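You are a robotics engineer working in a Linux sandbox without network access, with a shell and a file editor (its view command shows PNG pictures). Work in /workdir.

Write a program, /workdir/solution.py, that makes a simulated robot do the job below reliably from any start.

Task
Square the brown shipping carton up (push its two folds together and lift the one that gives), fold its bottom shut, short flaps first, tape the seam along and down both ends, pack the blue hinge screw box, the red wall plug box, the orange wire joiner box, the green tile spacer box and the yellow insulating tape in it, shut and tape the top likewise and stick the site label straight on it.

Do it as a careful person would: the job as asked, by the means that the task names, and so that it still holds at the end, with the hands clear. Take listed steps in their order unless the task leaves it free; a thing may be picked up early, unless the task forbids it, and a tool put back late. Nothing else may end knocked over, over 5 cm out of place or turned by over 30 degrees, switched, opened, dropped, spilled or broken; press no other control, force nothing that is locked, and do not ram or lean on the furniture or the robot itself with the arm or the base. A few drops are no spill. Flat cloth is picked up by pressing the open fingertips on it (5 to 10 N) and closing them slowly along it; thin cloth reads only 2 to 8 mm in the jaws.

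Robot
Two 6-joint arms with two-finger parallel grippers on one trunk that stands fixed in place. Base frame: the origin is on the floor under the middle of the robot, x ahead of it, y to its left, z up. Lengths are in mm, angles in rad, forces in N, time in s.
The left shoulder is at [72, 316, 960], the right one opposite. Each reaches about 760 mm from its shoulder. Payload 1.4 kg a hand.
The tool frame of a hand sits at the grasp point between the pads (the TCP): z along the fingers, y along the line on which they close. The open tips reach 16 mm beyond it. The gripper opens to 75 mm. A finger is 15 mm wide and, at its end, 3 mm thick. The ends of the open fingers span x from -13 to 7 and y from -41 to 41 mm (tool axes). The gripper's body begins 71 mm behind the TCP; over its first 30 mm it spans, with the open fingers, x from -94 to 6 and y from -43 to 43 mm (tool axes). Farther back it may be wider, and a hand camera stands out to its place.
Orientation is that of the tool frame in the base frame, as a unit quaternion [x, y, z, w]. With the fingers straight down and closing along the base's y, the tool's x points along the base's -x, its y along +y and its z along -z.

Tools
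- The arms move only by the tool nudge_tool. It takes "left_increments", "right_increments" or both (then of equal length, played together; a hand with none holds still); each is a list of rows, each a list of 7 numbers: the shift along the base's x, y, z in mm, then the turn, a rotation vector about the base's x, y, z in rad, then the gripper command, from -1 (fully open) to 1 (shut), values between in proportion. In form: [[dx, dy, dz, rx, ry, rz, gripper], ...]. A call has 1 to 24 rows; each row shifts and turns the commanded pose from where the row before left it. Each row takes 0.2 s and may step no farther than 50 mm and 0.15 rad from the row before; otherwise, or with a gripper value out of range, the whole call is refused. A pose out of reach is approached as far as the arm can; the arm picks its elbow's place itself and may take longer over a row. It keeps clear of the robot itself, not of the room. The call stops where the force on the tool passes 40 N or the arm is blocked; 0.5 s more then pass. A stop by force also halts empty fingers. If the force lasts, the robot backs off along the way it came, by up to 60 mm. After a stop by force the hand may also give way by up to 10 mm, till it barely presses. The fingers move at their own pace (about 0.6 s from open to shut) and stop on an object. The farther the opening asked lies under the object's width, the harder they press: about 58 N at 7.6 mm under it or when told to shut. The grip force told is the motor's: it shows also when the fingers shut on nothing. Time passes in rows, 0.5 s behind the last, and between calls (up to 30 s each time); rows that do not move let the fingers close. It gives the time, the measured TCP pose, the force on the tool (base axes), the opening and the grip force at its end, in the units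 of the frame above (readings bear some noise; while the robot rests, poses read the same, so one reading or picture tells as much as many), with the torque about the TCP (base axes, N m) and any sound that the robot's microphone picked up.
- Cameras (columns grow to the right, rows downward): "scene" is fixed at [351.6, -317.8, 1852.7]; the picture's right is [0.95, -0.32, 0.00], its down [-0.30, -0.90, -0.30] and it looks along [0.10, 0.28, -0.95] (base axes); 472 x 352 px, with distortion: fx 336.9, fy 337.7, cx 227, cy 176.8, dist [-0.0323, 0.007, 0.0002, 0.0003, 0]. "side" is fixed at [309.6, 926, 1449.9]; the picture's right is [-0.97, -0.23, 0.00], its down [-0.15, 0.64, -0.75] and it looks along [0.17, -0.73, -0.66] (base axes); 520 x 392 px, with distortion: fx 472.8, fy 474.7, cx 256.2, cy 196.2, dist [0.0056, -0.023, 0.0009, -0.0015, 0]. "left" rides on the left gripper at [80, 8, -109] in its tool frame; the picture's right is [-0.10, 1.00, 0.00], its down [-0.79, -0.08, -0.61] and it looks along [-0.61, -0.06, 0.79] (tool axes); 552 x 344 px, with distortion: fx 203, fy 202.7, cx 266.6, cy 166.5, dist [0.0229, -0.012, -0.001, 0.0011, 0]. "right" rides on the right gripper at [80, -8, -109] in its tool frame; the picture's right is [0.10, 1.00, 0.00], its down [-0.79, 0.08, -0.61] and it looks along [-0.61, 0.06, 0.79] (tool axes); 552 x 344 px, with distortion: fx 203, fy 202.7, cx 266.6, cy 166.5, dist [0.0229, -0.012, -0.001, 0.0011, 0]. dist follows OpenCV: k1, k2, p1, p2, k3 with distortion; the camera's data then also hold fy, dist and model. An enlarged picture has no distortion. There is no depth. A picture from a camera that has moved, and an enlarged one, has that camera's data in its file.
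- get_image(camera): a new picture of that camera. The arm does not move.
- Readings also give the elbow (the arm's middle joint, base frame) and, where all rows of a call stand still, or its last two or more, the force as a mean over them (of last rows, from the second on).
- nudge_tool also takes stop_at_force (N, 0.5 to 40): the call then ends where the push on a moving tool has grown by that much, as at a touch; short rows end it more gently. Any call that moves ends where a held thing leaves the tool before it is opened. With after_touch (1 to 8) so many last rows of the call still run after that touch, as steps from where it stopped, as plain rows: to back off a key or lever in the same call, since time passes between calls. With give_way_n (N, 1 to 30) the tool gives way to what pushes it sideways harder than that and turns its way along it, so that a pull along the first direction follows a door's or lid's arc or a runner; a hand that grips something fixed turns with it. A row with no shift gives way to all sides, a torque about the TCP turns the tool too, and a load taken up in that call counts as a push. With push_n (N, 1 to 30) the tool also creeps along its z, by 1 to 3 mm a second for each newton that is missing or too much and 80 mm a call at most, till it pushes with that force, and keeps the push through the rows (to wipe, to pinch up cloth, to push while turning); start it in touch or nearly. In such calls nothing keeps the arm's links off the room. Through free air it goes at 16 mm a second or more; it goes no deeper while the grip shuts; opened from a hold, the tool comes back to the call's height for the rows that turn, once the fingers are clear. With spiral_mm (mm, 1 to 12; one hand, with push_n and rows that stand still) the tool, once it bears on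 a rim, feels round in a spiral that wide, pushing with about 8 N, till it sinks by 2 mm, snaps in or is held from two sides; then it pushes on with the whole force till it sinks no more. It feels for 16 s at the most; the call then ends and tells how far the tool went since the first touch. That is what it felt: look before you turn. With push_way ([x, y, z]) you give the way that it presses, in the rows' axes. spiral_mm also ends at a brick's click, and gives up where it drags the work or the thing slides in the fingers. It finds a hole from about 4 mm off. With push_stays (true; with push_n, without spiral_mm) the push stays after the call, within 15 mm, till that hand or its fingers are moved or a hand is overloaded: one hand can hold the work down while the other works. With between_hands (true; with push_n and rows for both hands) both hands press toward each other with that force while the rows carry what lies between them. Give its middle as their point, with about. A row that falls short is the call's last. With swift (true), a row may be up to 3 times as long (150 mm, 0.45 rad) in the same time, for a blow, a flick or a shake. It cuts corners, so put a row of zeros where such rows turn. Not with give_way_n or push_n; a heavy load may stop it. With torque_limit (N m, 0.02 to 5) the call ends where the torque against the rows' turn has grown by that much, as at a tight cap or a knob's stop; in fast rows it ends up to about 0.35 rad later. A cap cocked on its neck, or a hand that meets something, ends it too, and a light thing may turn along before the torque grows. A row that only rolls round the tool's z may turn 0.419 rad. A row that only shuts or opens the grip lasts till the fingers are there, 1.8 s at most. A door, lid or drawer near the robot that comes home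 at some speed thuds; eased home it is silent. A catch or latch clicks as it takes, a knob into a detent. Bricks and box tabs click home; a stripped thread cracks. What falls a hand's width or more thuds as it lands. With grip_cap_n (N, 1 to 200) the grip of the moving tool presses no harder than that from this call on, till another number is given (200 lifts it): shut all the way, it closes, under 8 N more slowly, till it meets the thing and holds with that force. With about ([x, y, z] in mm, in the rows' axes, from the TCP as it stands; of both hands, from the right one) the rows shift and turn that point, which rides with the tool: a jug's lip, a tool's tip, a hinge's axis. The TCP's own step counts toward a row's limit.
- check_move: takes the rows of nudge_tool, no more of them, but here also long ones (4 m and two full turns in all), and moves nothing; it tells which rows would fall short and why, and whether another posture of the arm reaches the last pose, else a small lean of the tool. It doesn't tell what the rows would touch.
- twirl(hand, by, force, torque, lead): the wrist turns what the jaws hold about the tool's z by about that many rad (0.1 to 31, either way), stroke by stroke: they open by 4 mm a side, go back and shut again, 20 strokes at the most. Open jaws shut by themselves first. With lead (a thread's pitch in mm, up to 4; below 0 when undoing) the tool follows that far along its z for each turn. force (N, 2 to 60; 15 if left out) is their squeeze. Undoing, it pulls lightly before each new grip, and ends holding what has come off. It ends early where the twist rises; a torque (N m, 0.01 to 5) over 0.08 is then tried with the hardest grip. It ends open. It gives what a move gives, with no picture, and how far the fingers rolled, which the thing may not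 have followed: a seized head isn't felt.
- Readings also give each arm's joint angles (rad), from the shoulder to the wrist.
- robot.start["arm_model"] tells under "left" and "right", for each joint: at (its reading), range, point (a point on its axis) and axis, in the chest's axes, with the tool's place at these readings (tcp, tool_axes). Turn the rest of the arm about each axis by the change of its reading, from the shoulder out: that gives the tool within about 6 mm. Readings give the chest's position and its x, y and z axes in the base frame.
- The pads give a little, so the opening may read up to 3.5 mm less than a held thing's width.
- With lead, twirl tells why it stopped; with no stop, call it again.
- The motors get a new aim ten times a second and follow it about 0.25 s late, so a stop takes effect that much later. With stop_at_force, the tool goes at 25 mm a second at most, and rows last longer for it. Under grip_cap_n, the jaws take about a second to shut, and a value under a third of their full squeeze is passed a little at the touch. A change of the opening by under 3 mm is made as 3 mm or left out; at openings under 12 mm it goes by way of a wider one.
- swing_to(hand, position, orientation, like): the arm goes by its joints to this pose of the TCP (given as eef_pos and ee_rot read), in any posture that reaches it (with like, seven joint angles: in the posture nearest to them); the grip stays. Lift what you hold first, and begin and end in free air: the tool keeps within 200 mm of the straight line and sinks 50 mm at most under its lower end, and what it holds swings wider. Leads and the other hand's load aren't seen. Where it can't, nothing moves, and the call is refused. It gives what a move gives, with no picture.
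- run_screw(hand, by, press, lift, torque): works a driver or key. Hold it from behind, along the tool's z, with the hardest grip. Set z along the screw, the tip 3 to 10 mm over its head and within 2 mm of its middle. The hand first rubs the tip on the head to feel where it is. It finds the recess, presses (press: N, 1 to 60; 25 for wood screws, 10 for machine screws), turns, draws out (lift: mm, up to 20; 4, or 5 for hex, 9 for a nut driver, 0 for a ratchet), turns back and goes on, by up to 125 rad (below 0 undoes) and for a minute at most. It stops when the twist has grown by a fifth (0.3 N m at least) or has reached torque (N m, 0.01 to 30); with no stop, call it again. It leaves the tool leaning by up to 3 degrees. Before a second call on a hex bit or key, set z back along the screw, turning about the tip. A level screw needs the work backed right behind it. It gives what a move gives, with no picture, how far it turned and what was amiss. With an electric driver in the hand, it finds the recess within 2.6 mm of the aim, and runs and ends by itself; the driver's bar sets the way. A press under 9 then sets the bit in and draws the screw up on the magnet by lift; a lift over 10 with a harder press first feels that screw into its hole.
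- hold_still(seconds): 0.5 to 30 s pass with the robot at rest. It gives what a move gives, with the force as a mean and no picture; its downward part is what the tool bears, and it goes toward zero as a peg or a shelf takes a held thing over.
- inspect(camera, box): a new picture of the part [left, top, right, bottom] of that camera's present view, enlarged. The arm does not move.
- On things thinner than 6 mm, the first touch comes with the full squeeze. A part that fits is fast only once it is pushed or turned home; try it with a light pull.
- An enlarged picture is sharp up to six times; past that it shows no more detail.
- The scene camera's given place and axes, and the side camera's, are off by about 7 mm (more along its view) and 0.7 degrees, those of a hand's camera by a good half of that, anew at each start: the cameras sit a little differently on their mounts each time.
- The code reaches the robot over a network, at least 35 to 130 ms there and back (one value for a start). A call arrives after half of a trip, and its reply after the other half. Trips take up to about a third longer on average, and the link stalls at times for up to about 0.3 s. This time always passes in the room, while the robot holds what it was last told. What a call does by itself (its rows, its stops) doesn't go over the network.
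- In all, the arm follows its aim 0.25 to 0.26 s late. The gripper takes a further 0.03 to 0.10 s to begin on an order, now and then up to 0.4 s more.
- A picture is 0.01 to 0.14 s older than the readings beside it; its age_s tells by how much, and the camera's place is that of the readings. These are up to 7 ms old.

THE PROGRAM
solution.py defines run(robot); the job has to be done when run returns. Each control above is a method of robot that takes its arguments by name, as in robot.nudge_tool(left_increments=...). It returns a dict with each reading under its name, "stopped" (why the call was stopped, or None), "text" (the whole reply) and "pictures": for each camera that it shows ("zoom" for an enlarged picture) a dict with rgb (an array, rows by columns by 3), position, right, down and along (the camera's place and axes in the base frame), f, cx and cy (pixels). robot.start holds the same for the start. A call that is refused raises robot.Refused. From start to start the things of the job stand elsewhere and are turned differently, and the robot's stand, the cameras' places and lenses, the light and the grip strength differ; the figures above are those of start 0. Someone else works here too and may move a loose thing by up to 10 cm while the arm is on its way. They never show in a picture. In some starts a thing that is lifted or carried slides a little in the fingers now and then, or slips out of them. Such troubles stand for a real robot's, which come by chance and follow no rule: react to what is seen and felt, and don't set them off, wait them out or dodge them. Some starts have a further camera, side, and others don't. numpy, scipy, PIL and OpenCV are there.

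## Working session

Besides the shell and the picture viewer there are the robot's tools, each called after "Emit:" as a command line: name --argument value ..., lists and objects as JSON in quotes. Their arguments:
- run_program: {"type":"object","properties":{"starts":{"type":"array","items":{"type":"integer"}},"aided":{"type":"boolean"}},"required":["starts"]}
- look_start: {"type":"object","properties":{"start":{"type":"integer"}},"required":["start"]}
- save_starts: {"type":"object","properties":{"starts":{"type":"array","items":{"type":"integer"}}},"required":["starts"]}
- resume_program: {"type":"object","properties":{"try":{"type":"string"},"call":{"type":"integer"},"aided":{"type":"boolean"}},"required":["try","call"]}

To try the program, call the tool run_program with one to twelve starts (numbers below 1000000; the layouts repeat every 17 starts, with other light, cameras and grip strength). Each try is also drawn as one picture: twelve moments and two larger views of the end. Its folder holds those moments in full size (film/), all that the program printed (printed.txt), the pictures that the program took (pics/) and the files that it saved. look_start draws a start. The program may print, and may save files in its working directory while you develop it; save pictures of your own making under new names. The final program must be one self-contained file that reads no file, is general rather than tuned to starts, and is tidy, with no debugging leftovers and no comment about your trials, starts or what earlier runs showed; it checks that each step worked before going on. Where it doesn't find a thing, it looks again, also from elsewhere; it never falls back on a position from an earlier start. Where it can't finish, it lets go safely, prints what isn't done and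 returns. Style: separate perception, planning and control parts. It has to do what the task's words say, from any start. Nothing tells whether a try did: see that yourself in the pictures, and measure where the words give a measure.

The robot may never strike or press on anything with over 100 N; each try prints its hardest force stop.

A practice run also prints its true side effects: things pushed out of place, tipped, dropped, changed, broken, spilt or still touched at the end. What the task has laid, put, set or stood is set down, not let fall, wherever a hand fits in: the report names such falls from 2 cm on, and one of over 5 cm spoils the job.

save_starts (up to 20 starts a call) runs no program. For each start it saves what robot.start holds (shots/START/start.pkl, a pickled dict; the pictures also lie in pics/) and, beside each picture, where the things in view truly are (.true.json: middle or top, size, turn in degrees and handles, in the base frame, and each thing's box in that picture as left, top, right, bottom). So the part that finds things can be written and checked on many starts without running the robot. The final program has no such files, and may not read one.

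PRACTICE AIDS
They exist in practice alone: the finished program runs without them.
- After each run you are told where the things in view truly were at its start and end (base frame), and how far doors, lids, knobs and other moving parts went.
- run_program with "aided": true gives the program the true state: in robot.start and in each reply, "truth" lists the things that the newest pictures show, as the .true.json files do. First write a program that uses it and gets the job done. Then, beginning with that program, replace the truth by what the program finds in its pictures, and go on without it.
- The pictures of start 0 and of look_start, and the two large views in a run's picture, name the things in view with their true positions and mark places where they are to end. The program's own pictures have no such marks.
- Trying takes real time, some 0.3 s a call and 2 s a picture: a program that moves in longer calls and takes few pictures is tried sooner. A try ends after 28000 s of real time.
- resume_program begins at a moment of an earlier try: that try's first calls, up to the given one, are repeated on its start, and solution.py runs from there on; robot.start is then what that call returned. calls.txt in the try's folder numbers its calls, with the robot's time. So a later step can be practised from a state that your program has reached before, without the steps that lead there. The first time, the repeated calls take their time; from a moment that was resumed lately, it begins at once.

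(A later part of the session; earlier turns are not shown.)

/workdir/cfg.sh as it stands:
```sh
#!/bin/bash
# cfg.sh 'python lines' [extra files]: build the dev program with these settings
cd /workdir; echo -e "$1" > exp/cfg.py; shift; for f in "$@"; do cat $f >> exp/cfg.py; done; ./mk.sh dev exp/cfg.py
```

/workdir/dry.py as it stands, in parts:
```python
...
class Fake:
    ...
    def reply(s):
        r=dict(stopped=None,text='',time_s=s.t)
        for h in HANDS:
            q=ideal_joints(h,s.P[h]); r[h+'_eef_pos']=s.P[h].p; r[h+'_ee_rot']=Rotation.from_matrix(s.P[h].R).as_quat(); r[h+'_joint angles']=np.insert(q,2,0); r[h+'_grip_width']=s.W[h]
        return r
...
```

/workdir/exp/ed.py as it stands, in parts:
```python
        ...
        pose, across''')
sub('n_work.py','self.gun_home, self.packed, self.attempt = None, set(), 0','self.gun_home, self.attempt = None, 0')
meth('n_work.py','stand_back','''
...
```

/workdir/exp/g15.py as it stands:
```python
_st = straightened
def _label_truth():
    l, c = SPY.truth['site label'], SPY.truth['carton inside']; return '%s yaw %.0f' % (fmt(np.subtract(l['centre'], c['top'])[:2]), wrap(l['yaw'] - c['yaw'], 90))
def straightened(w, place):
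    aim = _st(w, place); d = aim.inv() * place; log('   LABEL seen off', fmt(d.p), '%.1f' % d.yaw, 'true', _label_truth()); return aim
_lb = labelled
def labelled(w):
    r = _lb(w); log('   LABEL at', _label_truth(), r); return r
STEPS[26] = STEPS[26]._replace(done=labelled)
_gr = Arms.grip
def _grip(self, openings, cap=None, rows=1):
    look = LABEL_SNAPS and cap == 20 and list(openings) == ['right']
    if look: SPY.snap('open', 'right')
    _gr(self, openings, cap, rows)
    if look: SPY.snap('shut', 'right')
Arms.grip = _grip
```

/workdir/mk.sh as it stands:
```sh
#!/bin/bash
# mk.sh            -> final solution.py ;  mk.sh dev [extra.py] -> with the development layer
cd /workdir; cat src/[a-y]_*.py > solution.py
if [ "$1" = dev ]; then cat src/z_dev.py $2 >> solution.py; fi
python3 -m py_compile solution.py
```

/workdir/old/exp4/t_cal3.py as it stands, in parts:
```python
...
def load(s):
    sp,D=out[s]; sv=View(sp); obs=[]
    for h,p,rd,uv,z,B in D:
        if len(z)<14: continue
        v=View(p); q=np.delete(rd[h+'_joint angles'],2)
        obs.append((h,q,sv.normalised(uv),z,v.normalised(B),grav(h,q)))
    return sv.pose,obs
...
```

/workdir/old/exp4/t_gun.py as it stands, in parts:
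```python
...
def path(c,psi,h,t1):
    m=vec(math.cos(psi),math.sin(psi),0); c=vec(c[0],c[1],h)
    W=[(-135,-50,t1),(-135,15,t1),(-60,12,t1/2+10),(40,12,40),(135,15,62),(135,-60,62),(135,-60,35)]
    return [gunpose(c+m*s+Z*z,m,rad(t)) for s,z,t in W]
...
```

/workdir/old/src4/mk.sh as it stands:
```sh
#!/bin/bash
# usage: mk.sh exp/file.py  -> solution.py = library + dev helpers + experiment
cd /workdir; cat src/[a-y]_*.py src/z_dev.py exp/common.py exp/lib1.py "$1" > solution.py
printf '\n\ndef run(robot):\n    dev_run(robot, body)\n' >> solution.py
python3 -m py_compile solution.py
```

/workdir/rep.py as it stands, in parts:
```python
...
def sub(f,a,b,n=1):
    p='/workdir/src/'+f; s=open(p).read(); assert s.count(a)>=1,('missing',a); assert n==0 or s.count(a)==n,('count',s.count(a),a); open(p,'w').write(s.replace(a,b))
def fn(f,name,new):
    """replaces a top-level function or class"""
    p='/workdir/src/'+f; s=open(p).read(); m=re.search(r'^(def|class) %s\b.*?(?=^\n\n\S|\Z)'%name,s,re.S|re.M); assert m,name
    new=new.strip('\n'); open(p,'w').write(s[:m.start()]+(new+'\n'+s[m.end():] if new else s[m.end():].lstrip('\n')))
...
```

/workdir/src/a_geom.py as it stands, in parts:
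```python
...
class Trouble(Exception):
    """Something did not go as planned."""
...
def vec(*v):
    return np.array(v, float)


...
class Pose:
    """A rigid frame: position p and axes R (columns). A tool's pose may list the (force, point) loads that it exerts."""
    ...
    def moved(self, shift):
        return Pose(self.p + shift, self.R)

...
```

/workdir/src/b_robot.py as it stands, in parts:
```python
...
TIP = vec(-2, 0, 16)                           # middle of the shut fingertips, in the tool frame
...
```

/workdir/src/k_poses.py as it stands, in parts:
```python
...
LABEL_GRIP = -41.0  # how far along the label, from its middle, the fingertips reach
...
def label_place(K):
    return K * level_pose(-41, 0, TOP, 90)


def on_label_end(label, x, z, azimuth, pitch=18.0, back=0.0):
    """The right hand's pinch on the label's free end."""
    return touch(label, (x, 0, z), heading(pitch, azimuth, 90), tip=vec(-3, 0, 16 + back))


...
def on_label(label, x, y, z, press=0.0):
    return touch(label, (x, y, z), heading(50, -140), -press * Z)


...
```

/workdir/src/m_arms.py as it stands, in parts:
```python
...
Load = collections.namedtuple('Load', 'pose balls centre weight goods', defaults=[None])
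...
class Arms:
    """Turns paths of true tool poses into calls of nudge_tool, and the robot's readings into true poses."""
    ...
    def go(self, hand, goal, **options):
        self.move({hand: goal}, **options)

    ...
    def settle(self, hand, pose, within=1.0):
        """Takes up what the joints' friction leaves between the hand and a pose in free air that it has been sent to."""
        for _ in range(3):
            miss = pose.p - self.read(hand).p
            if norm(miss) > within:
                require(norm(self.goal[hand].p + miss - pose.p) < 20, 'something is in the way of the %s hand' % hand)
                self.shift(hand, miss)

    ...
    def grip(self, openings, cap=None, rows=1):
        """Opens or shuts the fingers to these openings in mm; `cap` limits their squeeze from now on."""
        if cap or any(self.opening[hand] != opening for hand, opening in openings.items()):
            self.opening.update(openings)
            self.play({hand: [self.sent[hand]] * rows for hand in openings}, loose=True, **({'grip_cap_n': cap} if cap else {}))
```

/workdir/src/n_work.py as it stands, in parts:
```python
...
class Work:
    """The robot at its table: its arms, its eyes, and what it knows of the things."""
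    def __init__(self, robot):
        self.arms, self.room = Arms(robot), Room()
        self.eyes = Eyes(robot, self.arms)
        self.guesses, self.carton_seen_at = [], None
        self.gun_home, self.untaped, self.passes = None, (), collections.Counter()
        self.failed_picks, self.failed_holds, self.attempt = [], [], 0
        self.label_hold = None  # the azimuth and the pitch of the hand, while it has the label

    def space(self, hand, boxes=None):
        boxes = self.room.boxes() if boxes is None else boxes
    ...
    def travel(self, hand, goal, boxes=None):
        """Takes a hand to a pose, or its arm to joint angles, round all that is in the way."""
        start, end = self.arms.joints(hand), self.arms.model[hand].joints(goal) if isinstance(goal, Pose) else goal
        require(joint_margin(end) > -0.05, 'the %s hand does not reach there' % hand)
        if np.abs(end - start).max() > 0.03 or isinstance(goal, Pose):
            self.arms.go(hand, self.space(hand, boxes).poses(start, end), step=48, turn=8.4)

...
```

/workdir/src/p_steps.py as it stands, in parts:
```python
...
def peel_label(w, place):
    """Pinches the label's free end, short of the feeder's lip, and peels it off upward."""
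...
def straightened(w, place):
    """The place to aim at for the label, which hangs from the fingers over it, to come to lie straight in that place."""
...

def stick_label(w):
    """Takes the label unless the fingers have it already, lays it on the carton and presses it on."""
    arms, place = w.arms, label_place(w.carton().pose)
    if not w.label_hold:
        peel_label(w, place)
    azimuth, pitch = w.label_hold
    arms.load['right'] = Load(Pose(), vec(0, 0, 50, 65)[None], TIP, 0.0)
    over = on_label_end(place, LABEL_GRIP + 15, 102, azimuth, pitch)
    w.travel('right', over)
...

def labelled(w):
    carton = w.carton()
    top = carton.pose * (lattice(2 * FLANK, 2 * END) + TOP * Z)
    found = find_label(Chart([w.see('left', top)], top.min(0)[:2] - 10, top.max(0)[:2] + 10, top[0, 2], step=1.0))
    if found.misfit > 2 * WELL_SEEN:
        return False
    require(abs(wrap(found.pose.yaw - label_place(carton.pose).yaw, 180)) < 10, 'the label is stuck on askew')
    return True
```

```bash
cd /workdir; sed -n '/^def note_goods/,/^def pack(/p; /^def packed/,/^# ====/p' src/p_steps.py; awk '/^== /{on=($2==17)} on' runs/104_start117/log.txt | cut -c1-150 | grep -v "carton:4\|travel" | head -50
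```

```text
def note_goods(w, chart, misfit=WELL_SEEN):
    """Notes those of the things yet to be packed that the chart shows on the table, and gives them; a glimpse will do near a known place."""
    room, seen = w.room, {}
    for goods in (goods for goods in GOODS if goods not in room.packed):
        found = find_goods(chart, goods)
        glimpsed = found.misfit < 2.5 * WELL_SEEN and goods in room.goods and 15 < norm(found.pose.p - room.goods[goods].p) < 110
        if (found.misfit < misfit or glimpsed) and not room.carton.covers(found.pose.p):
            seen[goods] = found.pose
    room.goods.update(seen)
    return seen


def search_goods(w, goods):
    """Looks for a thing all over the left side of the table; True if it is found."""
    w.room.goods.pop(goods, None)
    return any(goods in note_goods(w, Chart(views, *AREA['left'], TABLE_Z), 2 * WELL_SEEN) for views in w.sweep('left'))


def approach_goods(w, goods, planner):
    """Brings the open hand over a thing and looks at it, till it and its neighbours are where they were expected; gives the plan."""
    w.arms.grip({'left': 75})
    if w.failed_picks and goods in w.room.goods:
        w.face('left', w.room.goods[goods] * lattice(220, 220))
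        note_goods(w, w.eyes.chart('left', w.room.goods[goods].p, 220))
    for look in range(5):
        require(goods in w.room.goods or search_goods(w, goods), 'the %s is not to be found' % goods.name)
        expected, plan = dict(w.room.goods), planner(w.arms.model['left'], w.room, goods, w.failed_picks)
        aimed, hover = expected[goods], plan.pick.backed(HOVER)
        from_hover = look < 3 and (hover * w.arms.model['left'].mount).p[2] > aimed.p[2] + 80  # else the camera would look along the table
        if from_hover:
            w.travel('left', hover)
        else:
            w.face('left', aimed * lattice(130, 130))
        chart = w.eyes.chart('left', aimed.p, 220)
        note_goods(w, chart)
        pose, misfit = find_goods(chart, goods)
        crowded = look < 2 and any(norm(w.room.goods[other].p - expected.get(other, aimed).p) > 15 for other in neighbours(w.room, goods))
        if pose and not crowded and norm(pose.p - aimed.p) < 10 and (goods.round or abs(wrap(pose.yaw - aimed.yaw, 180)) < 6):
            if not from_hover:
                w.travel('left', hover)
            return plan._replace(pick=plan.pick.moved((pose.p - aimed.p) * (misfit < WELL_SEEN)))
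        if misfit < 2 * WELL_SEEN:
            w.room.goods[goods] = pose
        else:
            del w.room.goods[goods]
    raise Trouble('the %s is not to be made out from the hand' % goods.name)


def pick_up(w, goods, plan):
    arms, (_, width, height) = w.arms, goods.size
    arms.go('left', plan.pick.backed(35), step=15)
    arms.go_on('left', [plan.pick], step=12)
    require(norm(arms.read('left').p - plan.pick.p) < 10, 'the fingers do not get round the %s' % goods.name)
    arms.grip({'left': 0}, cap=14, rows=5)
    require(height - 6 < arms.width('left') < width + 7, 'the %s is not between the fingers' % goods.name)
    held = plan.grip.inv()
    arms.load['left'] = Load(held, placed(goods_balls(goods), held), held.p, 1.0, goods)
    del w.room.goods[goods]
    arms.go('left', [plan.pick.moved(8 * Z), plan.pick.backed(50).moved(8 * Z)], step=15)


def set_down(w, goods, places):
    """Lowers the held thing till it rests. To the table it comes aslant, which lays it flat if it has swung down between the fingers."""
    arms, room, grip = w.arms, w.room, w.arms.load['left'].pose.inv()
    opened = Space(arms.model['left'], hand_balls(goods.size[1] + SPARE), room.boxes())
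    pose, _, place = setting_down(opened, goods, grip, places)
    inside = room.carton.covers(place.p)
    rise, drift = (238, 0) if inside else (90, math.copysign(6, -grip.p[0]) * place.R[:, 0])
    way = w.space('left').way_up(pose.moved(2 * Z), rise, drift)
    w.travel('left', way[-1], room.boxes() + [over_flaps(room.carton)])
    arms.go('left', way[:4:-1], step=16)
    arms.go_on('left', way[4::-1], step=12)
    require(arms.width('left') > 10, 'the %s has slipped from the fingers' % goods.name)
    if arms.read('left').p[2] > pose.p[2] + 7:
        arms.shift('left', -min(14, arms.read('left').p[2] - pose.p[2]) * Z, step=7)
    short = arms.read('left').p[2] - pose.p[2]
    if short > 15:
        way = way[min(round(short / 12), 6):]
        if not (inside and room.stopped_short[goods] and short < headroom(room.carton, goods, place)):
            room.stopped_short[goods] += inside
            arms.go('left', way, step=20)
            raise Trouble('the %s does not go down into its place' % goods.name)
        place = place.moved(short * Z)
        arms.go('left', way[0], step=12)
    arms.load['left'] = None
    if inside:
        room.packed[goods] = room.carton.pose.inv() * place
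    else:
        room.goods[goods] = place
    arms.grip({'left': arms.width('left') + SPARE + 2}, rows=2)
    arms.go('left', way[1:], step=20, loose=True)


def move_goods(w, goods, planner):
    plan = approach_goods(w, goods, planner)
    w.failed_picks.append(plan.pick)
    pick_up(w, goods, plan)
    w.failed_picks.clear()
    set_down(w, goods, plan.places)


def pack(w, goods):
def packed(w, goods):
    """Whether the thing shows inside the carton or, having been left there, nowhere else."""
    room = w.room
    if w.arms.load['left'] or goods in room.goods:
        return False
    carton, left_at = w.carton(), room.packed.pop(goods, None)
    spots = left_at * (corners((30, 20, 0)) + goods.size[2] / 2 * Z) if left_at else corners((110, 170, 0))
    if shows_goods(w.see('left', carton.pose * spots), carton, goods) or left_at and not search_goods(w, goods):
        room.packed[goods] = left_at or slots(room, goods)[0]
    return goods in room.packed


# ======================================================================================
== 17 packing the green tile spacer box (resume at 505, t=718)
#509 approach_goods:2 L(287 517 1067) e(-1 -1 -0) F(0 0 0) w74.9
#511 approach_goods:12 L(360 260 827) e(1 2 2) F(1 0 0) w74.9
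#514 pick_up:2 L(356 263 792) e(1 0 2) F(-1 -0 1) w74.9
#516 pick_up:3 L(356 262 755) e(2 1 2) F(0 -0 2) w74.9
#518 pick_up:5 L(355 261 754) e(0 0 1) F(-2 0 -0) w53.0
#520 pick_up:10 L(354 262 811) e(-2 -1 -2) F(1 -0 -2) w55.0
#522 set_down:8 L(470 81 1029) e(53 73 20) F(-4 2 -3) w53.0
#524 set_down:8 L(417 10 1010) e(-0 2 2) F(-2 2 -2) w53.0
#526 set_down:9 L(409 -1 831) e(-2 -0 4) F(-3 5 -1) w53.0
#528 set_down:10 L(412 -17 805) e(4 -17 42) F(-5 -0 11) w53.0 | S(431 -11) y-1.0 s1 (1 1 1 0)
#530 set_down:13 L(411 -17 803) e(3 -17 54) F(-2 -3 15) w53.0
#532 set_down:19 L(416 6 1007) e(-1 -2 -1) F(4 -3 2) w53.0
   !! step failed: the green tile spacer box does not go down into its place
#534 wait:1
#536 recover:10 L(416 6 1007) e(-1 -0 -1) F(2 -1 -0) w53.0
#538 recover:10 R(286 -510 1067) e(0 0 1) F(-0 0 -2) w0.0
#540 recover:16 L(289 519 1068) e(1 1 0) F(2 0 1) w53.0
== 17 packing the green tile spacer box (resume at 540, t=761)
   SEEN S(435 -9) y-1.3 s2 (0 2 2 -1)  TRUE S(431 -11) y-1.0 s1 (1 1 1 0) fits (1.13) 1 1.13
#543 set_down:8 L(396 302 858) e(-3 2 4) F(-1 0 -0) w53.0
#545 set_down:9 L(414 301 820) e(-4 1 3) F(-1 -1 -1) w53.0
#547 set_down:10 L(451 300 765) e(-0 1 10) F(-2 1 2) w53.0
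#549 set_down:13 L(453 300 759) e(2 1 14) F(-0 0 5) w53.0
#551 set_down:28 L(450 299 751) e(-0 0 7) F(-0 -0 0) w62.8
#553 set_down:29 L(400 300 851) e(1 0 -2) F(1 0 0) w62.8
#555 approach_goods:2 L(400 300 851) e(0 0 -2) F(-0 -0 -0) w74.9
#557 approach_goods:12 L(450 300 828) e(-0 0 3) F(-3 0 -1) w74.9
#560 pick_up:2 L(451 300 794) e(2 -0 4) F(0 0 0) w74.9
#562 pick_up:3 L(446 301 756) e(1 -0 5) F(-0 -1 1) w74.9
#564 pick_up:5 L(444 301 753) e(-1 0 2) F(0 1 1) w53.0
#566 pick_up:10 L(447 301 810) e(-3 1 -3) F(-1 -1 -2) w53.0
#568 set_down:8 L(418 12 1010) e(1 3 2) F(-3 3 -3) w53.0
#570 set_down:9 L(414 1 834) e(0 -1 7) F(1 -0 0) w53.0
#572 set_down:10 L(407 -1 767) e(1 -2 7) F(3 -3 -1) w53.0
#574 set_down:28 L(404 1 762) e(-2 1 2) F(1 -1 0) w63.2
#576 set_down:29 L(415 7 1004) e(-2 -2 -4) F(-1 1 -2) w63.2 | S(431 -11) y-1.0 s1 (1 1 1 -1)
   SEEN S(435 -9) y-1.3 s2 (0 2 2 -2)  TRUE S(431 -11) y-1.0 s1 (1 1 1 -1) fits (1.12) 1 1.12
```

```bash
cd /workdir; for d in runs/104_* runs/100_* runs/095_*; do awk -v n=$(basename $d | sed 's/_start/_/') '/^== /{s=$2; c[s]++; if(s>=14&&s<=18&&c[s]>1) print n, s, "again:", why; why="-"; last=""} /set_down:10 /{last=$0; sub(/.*set_down:10/,"",last); sub(/ w.*/,"",last)} /step failed/{why=$0; sub(/.*failed: /,"",why); why=substr(why,1,70) last} /set_down:28/{if(why=="-") why="set down" last}' $d/log.txt; done | sed 's/the \([a-z]*\) [a-z ]* \(box\|tape\) /\1 /' | cut -c1-130; sed -n '/^def slots/,/^def clearing/p' src/k_poses.py
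```

```text
104_112 15 again: set down L(421 220 765) e(-1 -0 0) F(3 -1 -1)
104_114 17 again: set down L(474 280 761) e(1 -1 7) F(-2 1 3)
104_115 14 again: set down L(462 399 761) e(-2 -5 -6) F(2 0 -4)
104_115 15 again: set down L(462 401 763) e(0 -2 -0) F(3 0 -1)
104_117 17 again: green does not go down into its place L(412 -17 805) e(4 -17 42) F(-5 -0 11)
104_118 16 again: set down L(446 298 760) e(4 -3 1) F(0 0 -0)
104_118 17 again: set down L(478 299 758) e(3 -3 0) F(-2 -1 0)
104_119 16 again: set down L(418 220 759) e(2 0 3) F(-0 0 0)
104_120 17 again: set down L(446 300 755) e(-2 -1 3) F(-3 0 1)
104_120 18 again: yellow is not between the fingers
104_121 17 again: set down L(442 301 757) e(-3 0 2) F(-2 0 -0)
104_122 16 again: set down L(429 361 761) e(3 -1 0) F(1 -0 -1)
104_122 16 again: orange is not between the fingers
104_123 16 again: the move was stopped: stopped in row 10 (left hand): the held thing le L(455 299 779) e(10 -3 20) F(2 0 -0)
100_90 14 again: blue does not go down into its place L(495 -63 821) e(7 -8 38) F(-1 2 7)
100_92 17 again: set down L(435 300 762) e(1 -2 7) F(-0 -0 1)
100_98 14 again: set down L(461 400 761) e(-3 -3 -7) F(1 0 -3)
100_98 15 again: set down L(461 400 763) e(-2 -1 0) F(2 1 -0)
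095_78 15 again: -
095_78 17 again: the move was stopped: stopped in row 6 (left hand): the held thing lef
095_79 15 again: the move was stopped: stopped in row 5 (left hand): the held thing lef
095_79 15 again: -
095_79 15 again: -
095_80 17 again: -
095_81 14 again: -
095_81 15 again: -
095_84 16 again: -
095_84 17 again: -
095_85 15 again: red does not go down into its place L(402 -76 823) e(-3 -21 68) F(-2 2 19)
095_85 15 again: red does not go down into its place L(403 -76 814) e(0 -24 57) F(-1 -1 14)
095_85 15 again: red does not go down into its place L(411 -71 788) e(5 -8 30) F(-0 1 6)
095_85 16 again: -
095_85 17 again: green does not go down into its place L(421 0 793) e(6 3 44) F(1 -0 14)
095_85 17 again: green does not go down into its place L(413 3 794) e(4 1 47) F(-0 -3 14)
095_85 17 again: green does not go down into its place L(418 -5 792) e(6 3 45) F(-1 1 13)
095_85 17 again: green does not go down into its place L(421 2 790) e(0 1 41) F(1 -3 14)
095_85 17 again: green does not go down into its place L(408 2 789) e(4 1 40) F(-3 0 13)
095_85 17 again: green does not go down into its place L(419 -4 788) e(3 2 43) F(1 -1 15)
095_85 17 again: green does not go down into its place L(419 1 786) e(5 1 40) F(2 -1 14)
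095_85 17 again: green does not go down into its place L(414 -1 787) e(5 -0 39) F(0 -1 11)
095_86 17 again: -
095_87 17 again: -
095_88 16 again: -
095_89 16 again: -
def slots(room, goods):
    """The poses, in the carton's frame, that a thing may be packed in: its own or, if it will not go down there, on top of a box."""
    tops = [(*pose.p[:2], other.size[2]) for other, pose in room.packed.items() if pose.p[2] < FLOOR + 30]
    failures = room.stopped_short[goods]
    spots = [tops[failures % len(tops)]] if failures > 1 and tops else SPOTS[goods]
    return [level_pose(x, y, FLOOR + under + goods.size[2] / 2, 90) for x, y, under in spots]


def headroom(carton, goods, place):
    """How much higher than its place a thing may rest without hindering the flaps."""
    return min(45, SHORT_HINGE - 8 - (carton.pose.inv() * place.p)[2] - goods.size[2] / 2)


def goods_balls(goods):
    length, width, height = goods.size
    if goods.round:
        return np.column_stack([ring((0, 0, 0), (length - height) / 2)[::3], np.full(11, height / 2)])
    ends = corners(vec(length, width, height) - 8)
    return np.vstack([beads(a, b, 4, 15) for a, b in zip(ends[:4], ends[4:])])


def grips(goods):
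    """Ways to hold a thing across its width, from above, each with how awkward it is."""
    height = goods.size[2]
    for tilt, along in itertools.product((-3, 0, 5, 10, 15, 20, 25, 30, 40, 50), (0,) if goods.round else (-26, -13, 0, 13, 26)):
        rise = max(height / 2 - 3 - tilt / 10, 20 - height / 2 + 6 * sin(abs(tilt)))
        yield abs(tilt) / 15 + abs(along) / 20, Pose((along, 0, rise), heading(90 - tilt, 180))


def setting_down(space, goods, grip, places):
    """The easiest tool pose that sets a thing down at one of the places, if need be tipped on its lower edge; its ease and the place."""
    poses = [((place * Pose(R=rot(X, lean))).moved(goods.size[1] / 2 * sin(abs(lean)) * Z) * grip, lean, place)
             for place in places for lean in (0, -6, 6, -12, 12, -18, 18)]
    return max(((pose, space.ease(pose, 7) - abs(lean) / 12, place) for pose, lean, place in poses), key=lambda way: way[1])


def plan_taking(arm, room, goods, places, failed):
    """Of the grips that suit setting a thing down at one of the places, the best for taking it, and unlike picks that have failed."""
    boxes, lying = room.boxes(without=(goods,)), room.goods[goods]
    picking, placing = Space(arm, hand_balls(75), boxes), Space(arm, hand_balls(goods.size[1] + SPARE), boxes)
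    options = [(setting_down(placing, goods, grip, places)[1], strain, grip) for strain, grip in grips(goods)]
    least, plans = max(option[0] for option in options) - 4, []
    for place_ease, strain, grip in options:
        for turn, lean in itertools.product(range(0, 360, 20 if goods.round else 180), (0, -8, 8, -16, 16, -24, 24)):
            if place_ease > least:
                pick = lying * Pose(R=rot(Z, turn) @ rot(X, lean)) * grip
                lowest = min((pick * vec(-3, side, 16))[2] for side in (-39, 39))
                pick = pick.moved(max(0, TABLE_Z + 4 - lowest) * Z)
                ease = min(picking.ease(pick, 7), picking.ease(pick.backed(HOVER), 7)) - lean ** 2 / (20 if goods.round else 80)
                ease -= 3 * sum(norm(pick.p - other.p) < 15 and pick.angle_to(other) < 12 for other in failed)
                plans.append((ease + place_ease - strain, Taking(ease, grip, pick, places)))
    return max(plans, key=lambda plan: plan[0])[1]


def over_flaps(carton):
    """The space over the standing flaps that a carried thing keeps out of, since it may hang lower than it was taken."""
    return Box(carton.pose * Pose((LONG_HINGE + FLAP) * Z), (2 * FLANK, 2 * END, 80))


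def clearing(room, goods):
```

```bash
cd /workdir; export OMP_NUM_THREADS=1; cat > /tmp/e.py <<'E'
import sys; sys.path.insert(0,'/workdir')
from rep import *
fn('p_steps.py','stick_label','''def dab_label(w, place, *spots):
    """Presses the label on with the left fingertips, at these distances from its middle."""
    w.arms.go('left', [on_label(place, x, 0, z, press) for x in spots for z, press in ((20, 0), (2, 6), (2, 6), (20, 0))], step=15)


def lay_label(w, place):
    """Lays the held label in its place; the left hand presses its one half on and holds it while the right one lets go."""
    arms, (azimuth, pitch) = w.arms, w.label_hold
    arms.load['right'] = Load(Pose(), vec(0, 0, 50, 65)[None], TIP, 0.0)
    over = on_label_end(place, LABEL_GRIP + 15, 102, azimuth, pitch)
    w.travel('right', over)
    arms.settle('right', over)
    aim = straightened(w, place)
    over = on_label_end(aim, LABEL_GRIP + 15, 102, azimuth, pitch)
    arms.go('right', over, step=8, turn=3)
    arms.settle('right', over)
    aim = aim.moved(arms.goal['right'].p - over.p)
    arms.load['right'] = None
    arms.go('right', [on_label_end(aim, LABEL_GRIP + x, z, azimuth, pitch) for x, z in ((15, 55), (7, 38), (2, 20), (0, 9))], step=8)
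    w.travel('left', on_label(place, 45, 0, 40))
    dab_label(w, place, 45, 25)
    arms.go('left', [on_label(place, 5, 0, 20), on_label(place, 5, 0, 2, 8)], step=15)
    w.label_hold, w.label_half_on = None, True
    arms.grip({'right': 14}, rows=3)
    arms.go('right', [on_label_end(aim, x, z, azimuth, pitch) for x, z in ((-55, 14), (-100, 14), (-120, 40))], step=6, loose=True)
    arms.go('left', on_label(place, 5, 0, 20))


def stick_label(w):
    """Takes the label, lays it on the carton and presses it on, or does what is left of that."""
    place = label_place(w.carton().pose)
    if w.label_half_on:
        w.travel('left', on_label(place, 5, 0, 40))
        dab_label(w, place, 5)
    else:
        if not w.label_hold:
            peel_label(w, place)
        lay_label(w, place)
    dab_label(w, place, -12, -30, -48)
    w.label_half_on = False
    w.arms.go('left', on_label(place, -48, 0, 60))
''')
sub('p_steps.py','''def labelled(w):
    carton = w.carton()
''','''def labelled(w):
    if w.label_hold or w.label_half_on:
        return False
    carton = w.carton()
''')
sub('n_work.py','''        self.label_hold = None  # the azimuth and the pitch of the hand, while it has the label
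''','''        self.label_hold = None  # the azimuth and the pitch of the hand, while it has the label
        self.label_half_on = False
''')
E
python3 /tmp/e.py; ./mk.sh && python3 lint.py | head -3; grep -n "INJECT\|stick_label\|ck_" src/z_dev.py exp/g13.py exp/g15.py | cut -c1-210; grep "^== 26" runs/104_start11[23]/log.txt
```

```text
unused top: ['run']
dups []
unused attrs []
src/z_dev.py:46:            if name == 'check_move':
src/z_dev.py:159:        _dump((i, SPY.moved_at, w, SPY.truth, SPY.cams), 'ck_%s.pkl' % _key(w.arms.reply))
src/z_dev.py:168:    found = sorted(glob.glob('/workdir/runs/*/ck_%s.pkl' % _key(robot.start)), key=os.path.getmtime) if robot.start['time_s'] > 0.5 else []
src/z_dev.py:181:        w.stand_back(); _dump((min(LAST_STEP, i) + 1, SPY.moved_at, w, SPY.truth, SPY.cams), 'ck_%s.pkl' % _key(w.arms.reply))
exp/g13.py:14:    if 'right' in aims and self.load['right'] and self.load['right'].weight > 3 and self.width('right') < 27 and INJECT(w) and not _INJ.get('done'):
exp/g13.py:21:            finally: log('   INJECTED SLIP'); self.grip({'right': 0}, rows=3); SPY.snap('dropped', 'scene', at=vec(500, -200, 780), size=900); _gun_truth('dropped'); self.goal.update({h: self.read
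runs/104_start112/log.txt:== 26 sticking the label on (resume at 804, t=1060)
runs/104_start113/log.txt:== 26 sticking the label on (resume at 1178, t=1511)
```

```bash
cd /workdir; cat > exp/lab.py <<'E'
Work.label_half_on = False
_grip0 = Arms.grip; _once = []
def _grip1(self, openings, *a, **k):
    _grip0(self, openings, *a, **k)
    if openings == {'right': 14} and not _once and self.reply['time_s'] > 1400:
        _once.append(1); raise Trouble('injected stop')
Arms.grip = _grip1
E
./cfg.sh "INJECT=lambda w: False\nLABEL_SNAPS=False" exp/g13.py exp/g15.py exp/lab.py; python3 -c "import solution"
```

```text
(no output)
```

Emit:
resume_program --try "104_start113" --call 1178 --aided true

```text
start 113: the program ran to its end; ended at 1602 s after 76 calls; force stops 0; side effects: none; picture: runs/105_start113/film.png
truly, at the start (base frame, mm): brown shipping carton middle [420.0, 0.0, 742.0], turned -90.0 degrees; blue hinge screw box middle [291.0, 390.0, 759.0], turned -43.0 degrees; brown shipping carton inside top [375.0, 0.0, 828.0], turned -90.0 degrees; red wall plug box middle [340.0, 195.0, 760.0], turned -2.0 degrees; orange wire joiner box middle [301.0, 267.0, 758.0], turned -178.0 degrees; green tile spacer box middle [478.0, 179.0, 757.0], turned -174.0 degrees; yellow insulating tape middle [590.0, 227.0, 749.0], turned 121.0 degrees; site label middle [340.0, -515.0, 815.0], turned -90.0 degrees; brown shipping carton back bottom flap middle [326.0, -170.0, 752.0], turned to 0.0 degrees (shut 90.0, open 0.0); brown shipping carton left bottom flap middle [330.0, 35.0, 749.0], turned to 0.0 degrees (shut 90.0, open 0.0); brown shipping carton front bottom flap middle [326.0, 0.0, 742.0], turned to 0.0 degrees (shut 90.0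, open 0.0); brown shipping carton left wall middle [420.0, 35.0, 749.0], turned to 2.0 degrees (shut 90.0, open 0.0); brown shipping carton right bottom flap middle [330.0, -205.0, 745.0], turned to -0.0 degrees (shut 90.0, open 0.0); brown shipping carton back wall middle [420.0, -170.0, 752.0], turned to 178.0 degrees (shut 90.0, open 0.0); brown shipping carton left top flap middle [510.0, 35.0, 749.0], turned to 0.0 degrees (shut 90.0, open 0.0); brown shipping carton right wall middle [420.0, -205.0, 745.0], turned to 2.0 degrees (shut 90.0, open 0.0)
truly, at the end (base frame, mm): brown shipping carton middle [518.0, -11.0, 792.0], turned -89.0 degrees; blue hinge screw box middle [482.0, -79.0, 766.0], turned -93.0 degrees; brown shipping carton inside top [431.0, -12.0, 748.0], turned -89.0 degrees; red wall plug box middle [404.0, -73.0, 767.0], turned -84.0 degrees; orange wire joiner box middle [481.0, 13.0, 764.0], turned 90.0 degrees; green tile spacer box middle [398.0, 21.0, 764.0], turned 89.0 degrees; yellow insulating tape middle [444.0, -73.0, 796.0], turned 19.0 degrees; site label middle [385.0, -14.0, 845.0], turned 4.0 degrees; label feeder middle [366.0, -515.0, 777.0], turned -90.0 degrees; red tape gun middle [456.0, -382.0, 769.0], turned 3.0 degrees
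truly, parts that move: brown shipping carton back bottom flap turns from 90 (shut) to 0 (open) degrees: 0 at the start, -13.9 to 90.3 on the way, 90 at the end; brown shipping carton left bottom flap turns from 90 (shut) to 0 (open) degrees: 0 at the start, 0 to 123.1 on the way, 89.7 at the end; brown shipping carton front bottom flap turns from 90 (shut) to 0 (open) degrees: 0 at the start, -0.3 to 90.3 on the way, 90 at the end; brown shipping carton left wall turns from 90 (shut) to 0 (open) degrees: 2 at the start, 2 to 89.8 on the way, 89.7 at the end; brown shipping carton right bottom flap turns from 90 (shut) to 0 (open) degrees: -0 at the start, -0 to 118.9 on the way, 89.7 at the end; brown shipping carton back wall turns from 90 (shut) to 0 (open) degrees: 178 at the start, 45 to 178 on the way, 90.3 at the end; brown shipping carton left top flap turns from 90 (shut) to 0 (open) degrees: 0 at the start, 0 to 121.7 on the way, 89.8 at the end; brown shipping carton right wall turns from 90 (shut) to 0 (open) degrees: 2 at the start, 2 to 135 on the way, 89.7 at the end
reached the end, cpu 4
```

Emit:
resume_program --try "104_start116" --call 0 --aided true

```text
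refused: call: 1 to 827 in that try
```

```bash
cd /workdir; ls runs | tail -3; grep -v "carton:4" runs/105_start113/log.txt | tail -24 | cut -c1-130
```

```text
104_start122
104_start123
105_start113
   !! step failed: injected stop
#1218 wait:1
#1220 recover:10 L(382 3 852) e(2 1 2) F(2 -3 -0) w0.0
#1222 recover:10 R(388 -53 860) e(0 0 1) F(1 -1 -1) w14.2
#1224 recover:11 R(388 -53 862) e(0 -0 2) F(0 -0 2) w29.2
#1226 recover:15 R(387 -54 908) e(-1 -1 -4) F(-2 1 -0) w29.3
#1228 recover:15 L(382 4 899) e(0 1 -3) F(-1 1 -1) w0.0
#1230 recover:16 R(292 -503 1053) e(2 -2 -4) F(1 -0 0) w29.3
#1232 recover:16 L(292 507 1059) e(0 -1 -4) F(-1 -1 -3) w0.0
   LABEL at (-46 -2) yaw 3 False
== 26 sticking the label on (resume at 1232, t=1573)
   SEEN S(430 -12) y1.1 s0 (90 90 90 90)  TRUE S(431 -13) y1.0 s0 (90 90 90 90) fits (1.27) 1 1.27
#1235 stick_label:4 L(388 -10 890) e(-0 -2 5) F(0 -1 0) w0.0
#1237 dab_label:2 L(389 -6 862) e(0 2 -3) F(-2 0 -1) w0.0
#1239 dab_label:2 L(391 -60 868) e(1 1 2) F(-2 1 -0) w0.0
#1241 dab_label:2 L(388 -56 858) e(-2 5 -7) F(1 1 -1) w0.0
#1243 stick_label:12 L(390 -59 901) e(-1 2 -4) F(1 0 -1) w0.0
   SEEN S(430 -12) y1.1 s0 (90 90 90 90)  TRUE S(431 -13) y1.0 s0 (90 90 90 90) fits (1.26) 1 1.26
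   LABEL at (-46 -2) yaw 3 True
#1249 sight_gun:2 R(290 -503 1053) e(1 -2 -5) F(0 -0 0) w75.1
#1251 sight_gun:7 R(340 -403 882) e(2 1 2) F(3 0 1) w75.1
   GUN seen (369 -404 769) 3 r0 true (363 -404 769) yaw 3.0 tilt 0 fresh
#1254 run:16 R(291 -500 1053) e(2 1 -4) F(-1 1 -2) w75.1
== end (resume at 1254)
```

View /workdir/runs/105_start113/film.png

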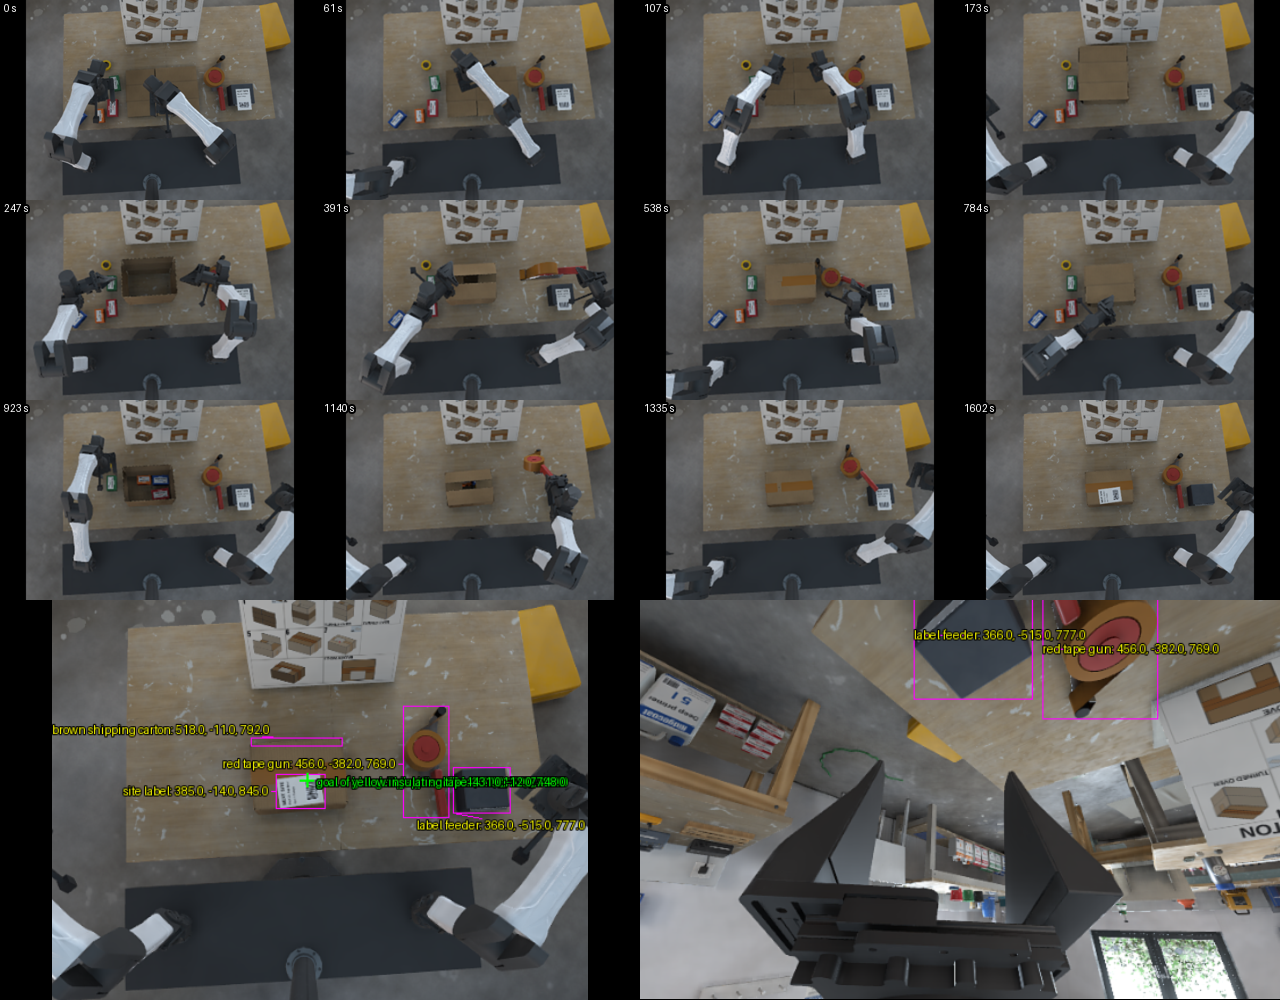

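```bash
cd /workdir; export OMP_NUM_THREADS=1; ./mk.sh && python3 lint.py | head -4; (./dry.py 3 11 -m 0 2>&1 | tail -1 | cut -c1-200); grep -c "truth\|SPY\|open(\|pickle" solution.py; cp solution.py bak/solution_106.py; rm -rf bak/src_106; cp -r src bak/src_106; head -30 solution.py
```

```text
unused top: ['run']
dups []
unused attrs []
lines 2763 longest 144 over 140: 10 over 130: 67
calls/robot s/cpu 3:322/801/39 11:309/776/37
0
"""Makes up a shipping carton, packs it, tapes it shut and labels it, with two arms.

The file has four parts: models (geometry, robot, things), perception, planning and control.
Lengths are in mm and forces in N. Joint angles are in rad, all other angles in degrees.
"""
import collections
import contextlib
import copy
import functools
import itertools
import math
import re

import cv2
import numpy as np
from scipy.optimize import least_squares, minimize
from scipy.spatial.distance import cdist
from scipy.spatial.transform import Rotation


class Trouble(Exception):
    """Something did not go as planned."""


class GivenUp(Trouble):
    """A step has used up its tries."""


def require(condition, complaint):
    if not condition:
```

Emit:
run_program --starts '[124,125,126,127,128,129,130,131,132,133,134,135]'

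```text
start 124: the program ran to its end; ended at 1350 s after 1050 calls; force stops 0; side effects: none; picture: runs/106_start124/film.png
truly, at the start (base frame, mm): brown shipping carton middle [370.0, 0.0, 742.0], turned -90.0 degrees; blue hinge screw box middle [293.0, 357.0, 759.0], turned 36.0 degrees; brown shipping carton inside top [325.0, 0.0, 828.0], turned -90.0 degrees; red wall plug box middle [255.0, 186.0, 760.0], turned 117.0 degrees; orange wire joiner box middle [459.0, 380.0, 758.0], turned -22.0 degrees; green tile spacer box middle [366.0, 179.0, 757.0], turned -135.0 degrees; yellow insulating tape middle [540.0, 229.0, 749.0], turned -3.0 degrees; site label middle [290.0, -515.0, 815.0], turned -90.0 degrees; label feeder middle [316.0, -515.0, 777.0], turned -90.0 degrees; red tape gun middle [394.0, -391.0, 769.0], turned 2.0 degrees; brown shipping carton right bottom flap middle [280.0, -205.0, 745.0], turned to -0.0 degrees (shut 90.0, open 0.0); brown shipping carton right wall middle [370.0, -205.0, 745.0], turned to 2.0 degrees (shut 90.0, open 0.0); brown shipping carton back bottom flap middle [276.0, -170.0, 752.0], turned to 0.0 degrees (shut 90.0, open 0.0); brown shipping carton back wall middle [370.0, -170.0, 752.0], turned to 178.0 degrees (shut 90.0, open 0.0); brown shipping carton right top flap middle [460.0, -205.0, 745.0], turned to -0.0 degrees (shut 90.0, open 0.0); brown shipping carton back top flap middle [464.0, -170.0, 752.0], turned to 0.0 degrees (shut 90.0, open 0.0)
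truly, at the end (base frame, mm): brown shipping carton middle [517.0, -11.0, 792.0], turned -89.0 degrees; blue hinge screw box middle [481.0, -77.0, 766.0], turned -92.0 degrees; brown shipping carton inside top [430.0, -12.0, 748.0], turned -89.0 degrees; red wall plug box middle [404.0, -76.0, 767.0], turned 91.0 degrees; orange wire joiner box middle [475.0, 15.0, 764.0], turned -96.0 degrees; green tile spacer box middle [398.0, 18.0, 764.0], turned 89.0 degrees; yellow insulating tape middle [442.0, -74.0, 796.0], turned -74.0 degrees; site label middle [388.0, -14.0, 845.0], turned 6.0 degrees; label feeder middle [316.0, -515.0, 777.0], turned -90.0 degrees; red tape gun middle [395.0, -377.0, 769.0], turned 3.0 degrees
truly, parts that move: brown shipping carton right bottom flap turns from 90 (shut) to 0 (open) degrees: -0 at the start, -0 to 121.4 on the way, 89.7 at the end; brown shipping carton right wall turns from 90 (shut) to 0 (open) degrees: 2 at the start, 2 to 135 on the way, 89.3 at the end; brown shipping carton back bottom flap turns from 90 (shut) to 0 (open) degrees: 0 at the start, -15.3 to 90.3 on the way, 90 at the end; brown shipping carton back wall turns from 90 (shut) to 0 (open) degrees: 178 at the start, 45 to 178 on the way, 90.7 at the end; brown shipping carton right top flap turns from 90 (shut) to 0 (open) degrees: -0 at the start, -1.8 to 111.7 on the way, 89.8 at the end; brown shipping carton back top flap turns from 90 (shut) to 0 (open) degrees: 0 at the start, -0.9 to 90.3 on the way, 90.1 at the end; brown shipping carton left wall turns from 90 (shut) to 0 (open) degrees: 2 at the start, 2 to 89.5 on the way, 89.3 at the end; brown shipping carton left top flap turns from 90 (shut) to 0 (open) degrees: 0 at the start,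 0 to 119.5 on the way, 89.8 at the end

start 125: the program ran to its end; ended at 1221 s after 940 calls; force stops 0; side effects: none; picture: runs/106_start125/film.png
truly, at the start (base frame, mm): brown shipping carton middle [381.0, 43.0, 742.0], turned -83.0 degrees; blue hinge screw box middle [375.0, 400.0, 759.0], turned -103.0 degrees; brown shipping carton inside top [337.0, 38.0, 828.0], turned -83.0 degrees; red wall plug box middle [339.0, 281.0, 760.0], turned -111.0 degrees; orange wire joiner box middle [573.0, 176.0, 758.0], turned 96.0 degrees; green tile spacer box middle [454.0, 231.0, 757.0], turned 12.0 degrees; yellow insulating tape middle [524.0, 382.0, 749.0], turned 116.0 degrees; site label middle [334.0, -505.0, 815.0], turned -113.0 degrees; brown shipping carton back bottom flap middle [308.0, -137.0, 752.0], turned to 0.0 degrees (shut 90.0, open 0.0); brown shipping carton front bottom flap middle [288.0, 32.0, 742.0], turned to 0.0 degrees (shut 90.0, open 0.0); brown shipping carton left bottom flap middle [288.0, 67.0, 749.0], turned to 0.0 degrees (shut 90.0, open 0.0); brown shipping carton back wall middle [401.0, -126.0, 752.0], turned to 178.0 degrees (shut 90.0, open 0.0); brown shipping carton left wall middle [377.0, 78.0, 749.0], turned to 2.0 degrees (shut 90.0, open 0.0); brown shipping carton back top flap middle [495.0, -114.0, 752.0], turned to 0.0 degrees (shut 90.0, open 0.0); brown shipping carton front top flap middle [474.0, 54.0, 742.0], turned to 0.0 degrees (shut 90.0, open 0.0); brown shipping carton left top flap middle [466.0, 89.0, 749.0], turned to 0.0 degrees (shut 90.0, open 0.0)
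truly, at the end (base frame, mm): brown shipping carton middle [520.0, -17.0, 792.0], turned -89.0 degrees; blue hinge screw box middle [483.0, -88.0, 766.0], turned 89.0 degrees; red wall plug box middle [406.0, -85.0, 767.0], turned 89.0 degrees; orange wire joiner box middle [483.0, 7.0, 764.0], turned -102.0 degrees; green tile spacer box middle [398.0, 13.0, 764.0], turned -91.0 degrees; yellow insulating tape middle [446.0, -81.0, 796.0], turned 100.0 degrees; site label middle [386.0, -20.0, 846.0], turned 3.0 degrees; label feeder middle [358.0, -515.0, 777.0], turned -113.0 degrees; red tape gun middle [453.0, -347.0, 769.0], turned 0.0 degrees
truly, parts that move: brown shipping carton back bottom flap turns from 90 (shut) to 0 (open) degrees: 0 at the start, -12.4 to 90.3 on the way, 90 at the end; brown shipping carton front bottom flap turns from 90 (shut) to 0 (open) degrees: 0 at the start, -0.1 to 90.3 on the way, 90 at the end; brown shipping carton left bottom flap turns from 90 (shut) to 0 (open) degrees: 0 at the start, 0 to 122.5 on the way, 89.7 at the end; brown shipping carton back wall turns from 90 (shut) to 0 (open) degrees: 178 at the start, 45 to 178 on the way, 90.1 at the end; brown shipping carton left wall turns from 90 (shut) to 0 (open) degrees: 2 at the start, 2 to 89.9 on the way, 89.9 at the end; brown shipping carton back top flap turns from 90 (shut) to 0 (open) degrees: 0 at the start, -2.7 to 90.3 on the way, 90 at the end; brown shipping carton front top flap turns from 90 (shut) to 0 (open) degrees: 0 at the start, -9 to 90.3 on the way, 90.1 at the end; brown shipping carton left top flap turns from 90 (shut) to 0 (open) degrees: 0 at the start, 0 to 117.2 on the way, 89.8 at the end

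start 126: the program ran to its end; ended at 1153 s after 871 calls; force stops 0; side effects: none; picture: runs/106_start126/film.png
truly, at the start (base frame, mm): blue hinge screw box middle [353.0, 405.0, 759.0], turned 166.0 degrees; brown shipping carton inside top [421.0, 31.0, 828.0], turned -107.0 degrees; red wall plug box middle [424.0, 232.0, 760.0], turned -176.0 degrees; orange wire joiner box middle [457.0, 330.0, 758.0], turned 107.0 degrees; green tile spacer box middle [617.0, 207.0, 757.0], turned -137.0 degrees; yellow insulating tape middle [557.0, 375.0, 749.0], turned -154.0 degrees; site label middle [349.0, -523.0, 815.0], turned -104.0 degrees; brown shipping carton back bottom flap middle [324.0, -117.0, 752.0], turned to 0.0 degrees (shut 90.0, open 0.0); brown shipping carton right bottom flap middle [317.0, -151.0, 745.0], turned to -0.0 degrees (shut 90.0, open 0.0); brown shipping carton back wall middle [414.0, -144.0, 752.0], turned to 178.0 degrees (shut 90.0, open 0.0); brown shipping carton front bottom flap middle [373.0, 46.0, 742.0], turned to 0.0 degrees (shut 90.0, open 0.0); brown shipping carton right wall middle [403.0, -178.0, 745.0], turned to 2.0 degrees (shut 90.0, open 0.0); brown shipping carton left bottom flap middle [387.0, 78.0, 749.0], turned to 0.0 degrees (shut 90.0, open 0.0); brown shipping carton left wall middle [473.0, 52.0, 749.0], turned to 2.0 degrees (shut 90.0, open 0.0); brown shipping carton back top flap middle [503.0, -172.0, 752.0], turned to 0.0 degrees (shut 90.0, open 0.0); brown shipping carton right top flap middle [489.0, -204.0, 745.0], turned to -0.0 degrees (shut 90.0, open 0.0)
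truly, at the end (base frame, mm): brown shipping carton middle [518.0, -7.0, 792.0], turned -90.0 degrees; blue hinge screw box middle [476.0, -73.0, 766.0], turned 89.0 degrees; brown shipping carton inside top [431.0, -7.0, 748.0], turned -90.0 degrees; red wall plug box middle [401.0, -69.0, 767.0], turned 91.0 degrees; green tile spacer box middle [401.0, 25.0, 764.0], turned 90.0 degrees; yellow insulating tape middle [441.0, -65.0, 796.0], turned 156.0 degrees; site label middle [390.0, -4.0, 845.0], turned 0.0 degrees; label feeder middle [374.0, -529.0, 777.0], turned -104.0 degrees; red tape gun middle [500.0, -366.0, 769.0], turned -5.0 degrees
truly, parts that move: brown shipping carton back bottom flap turns from 90 (shut) to 0 (open) degrees: 0 at the start, -13.3 to 90.3 on the way, 90 at the end; brown shipping carton right bottom flap turns from 90 (shut) to 0 (open) degrees: -0 at the start, -0 to 119.7 on the way, 89.7 at the end; brown shipping carton back wall turns from 90 (shut) to 0 (open) degrees: 178 at the start, 45 to 178 on the way, 91.6 at the end; brown shipping carton front bottom flap turns from 90 (shut) to 0 (open) degrees: 0 at the start, -0.1 to 90.3 on the way, 90 at the end; brown shipping carton right wall turns from 90 (shut) to 0 (open) degrees: 2 at the start, 2 to 135 on the way, 88.4 at the end; brown shipping carton left bottom flap turns from 90 (shut) to 0 (open) degrees: 0 at the start, -0.7 to 114.7 on the way, 89.7 at the end; brown shipping carton left wall turns from 90 (shut) to 0 (open) degrees: 2 at the start, 2 to 89.1 on the way, 88.4 at the end; brown shipping carton back top flap turns from 90 (shut) to 0 (open) degrees: 0 at the start, -1.7 to 90.3 on the way, 90.1 at the end

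start 127: the program ran to its end; ended at 1145 s after 842 calls; force stops 0; side effects: none; picture: runs/106_start127/film.png
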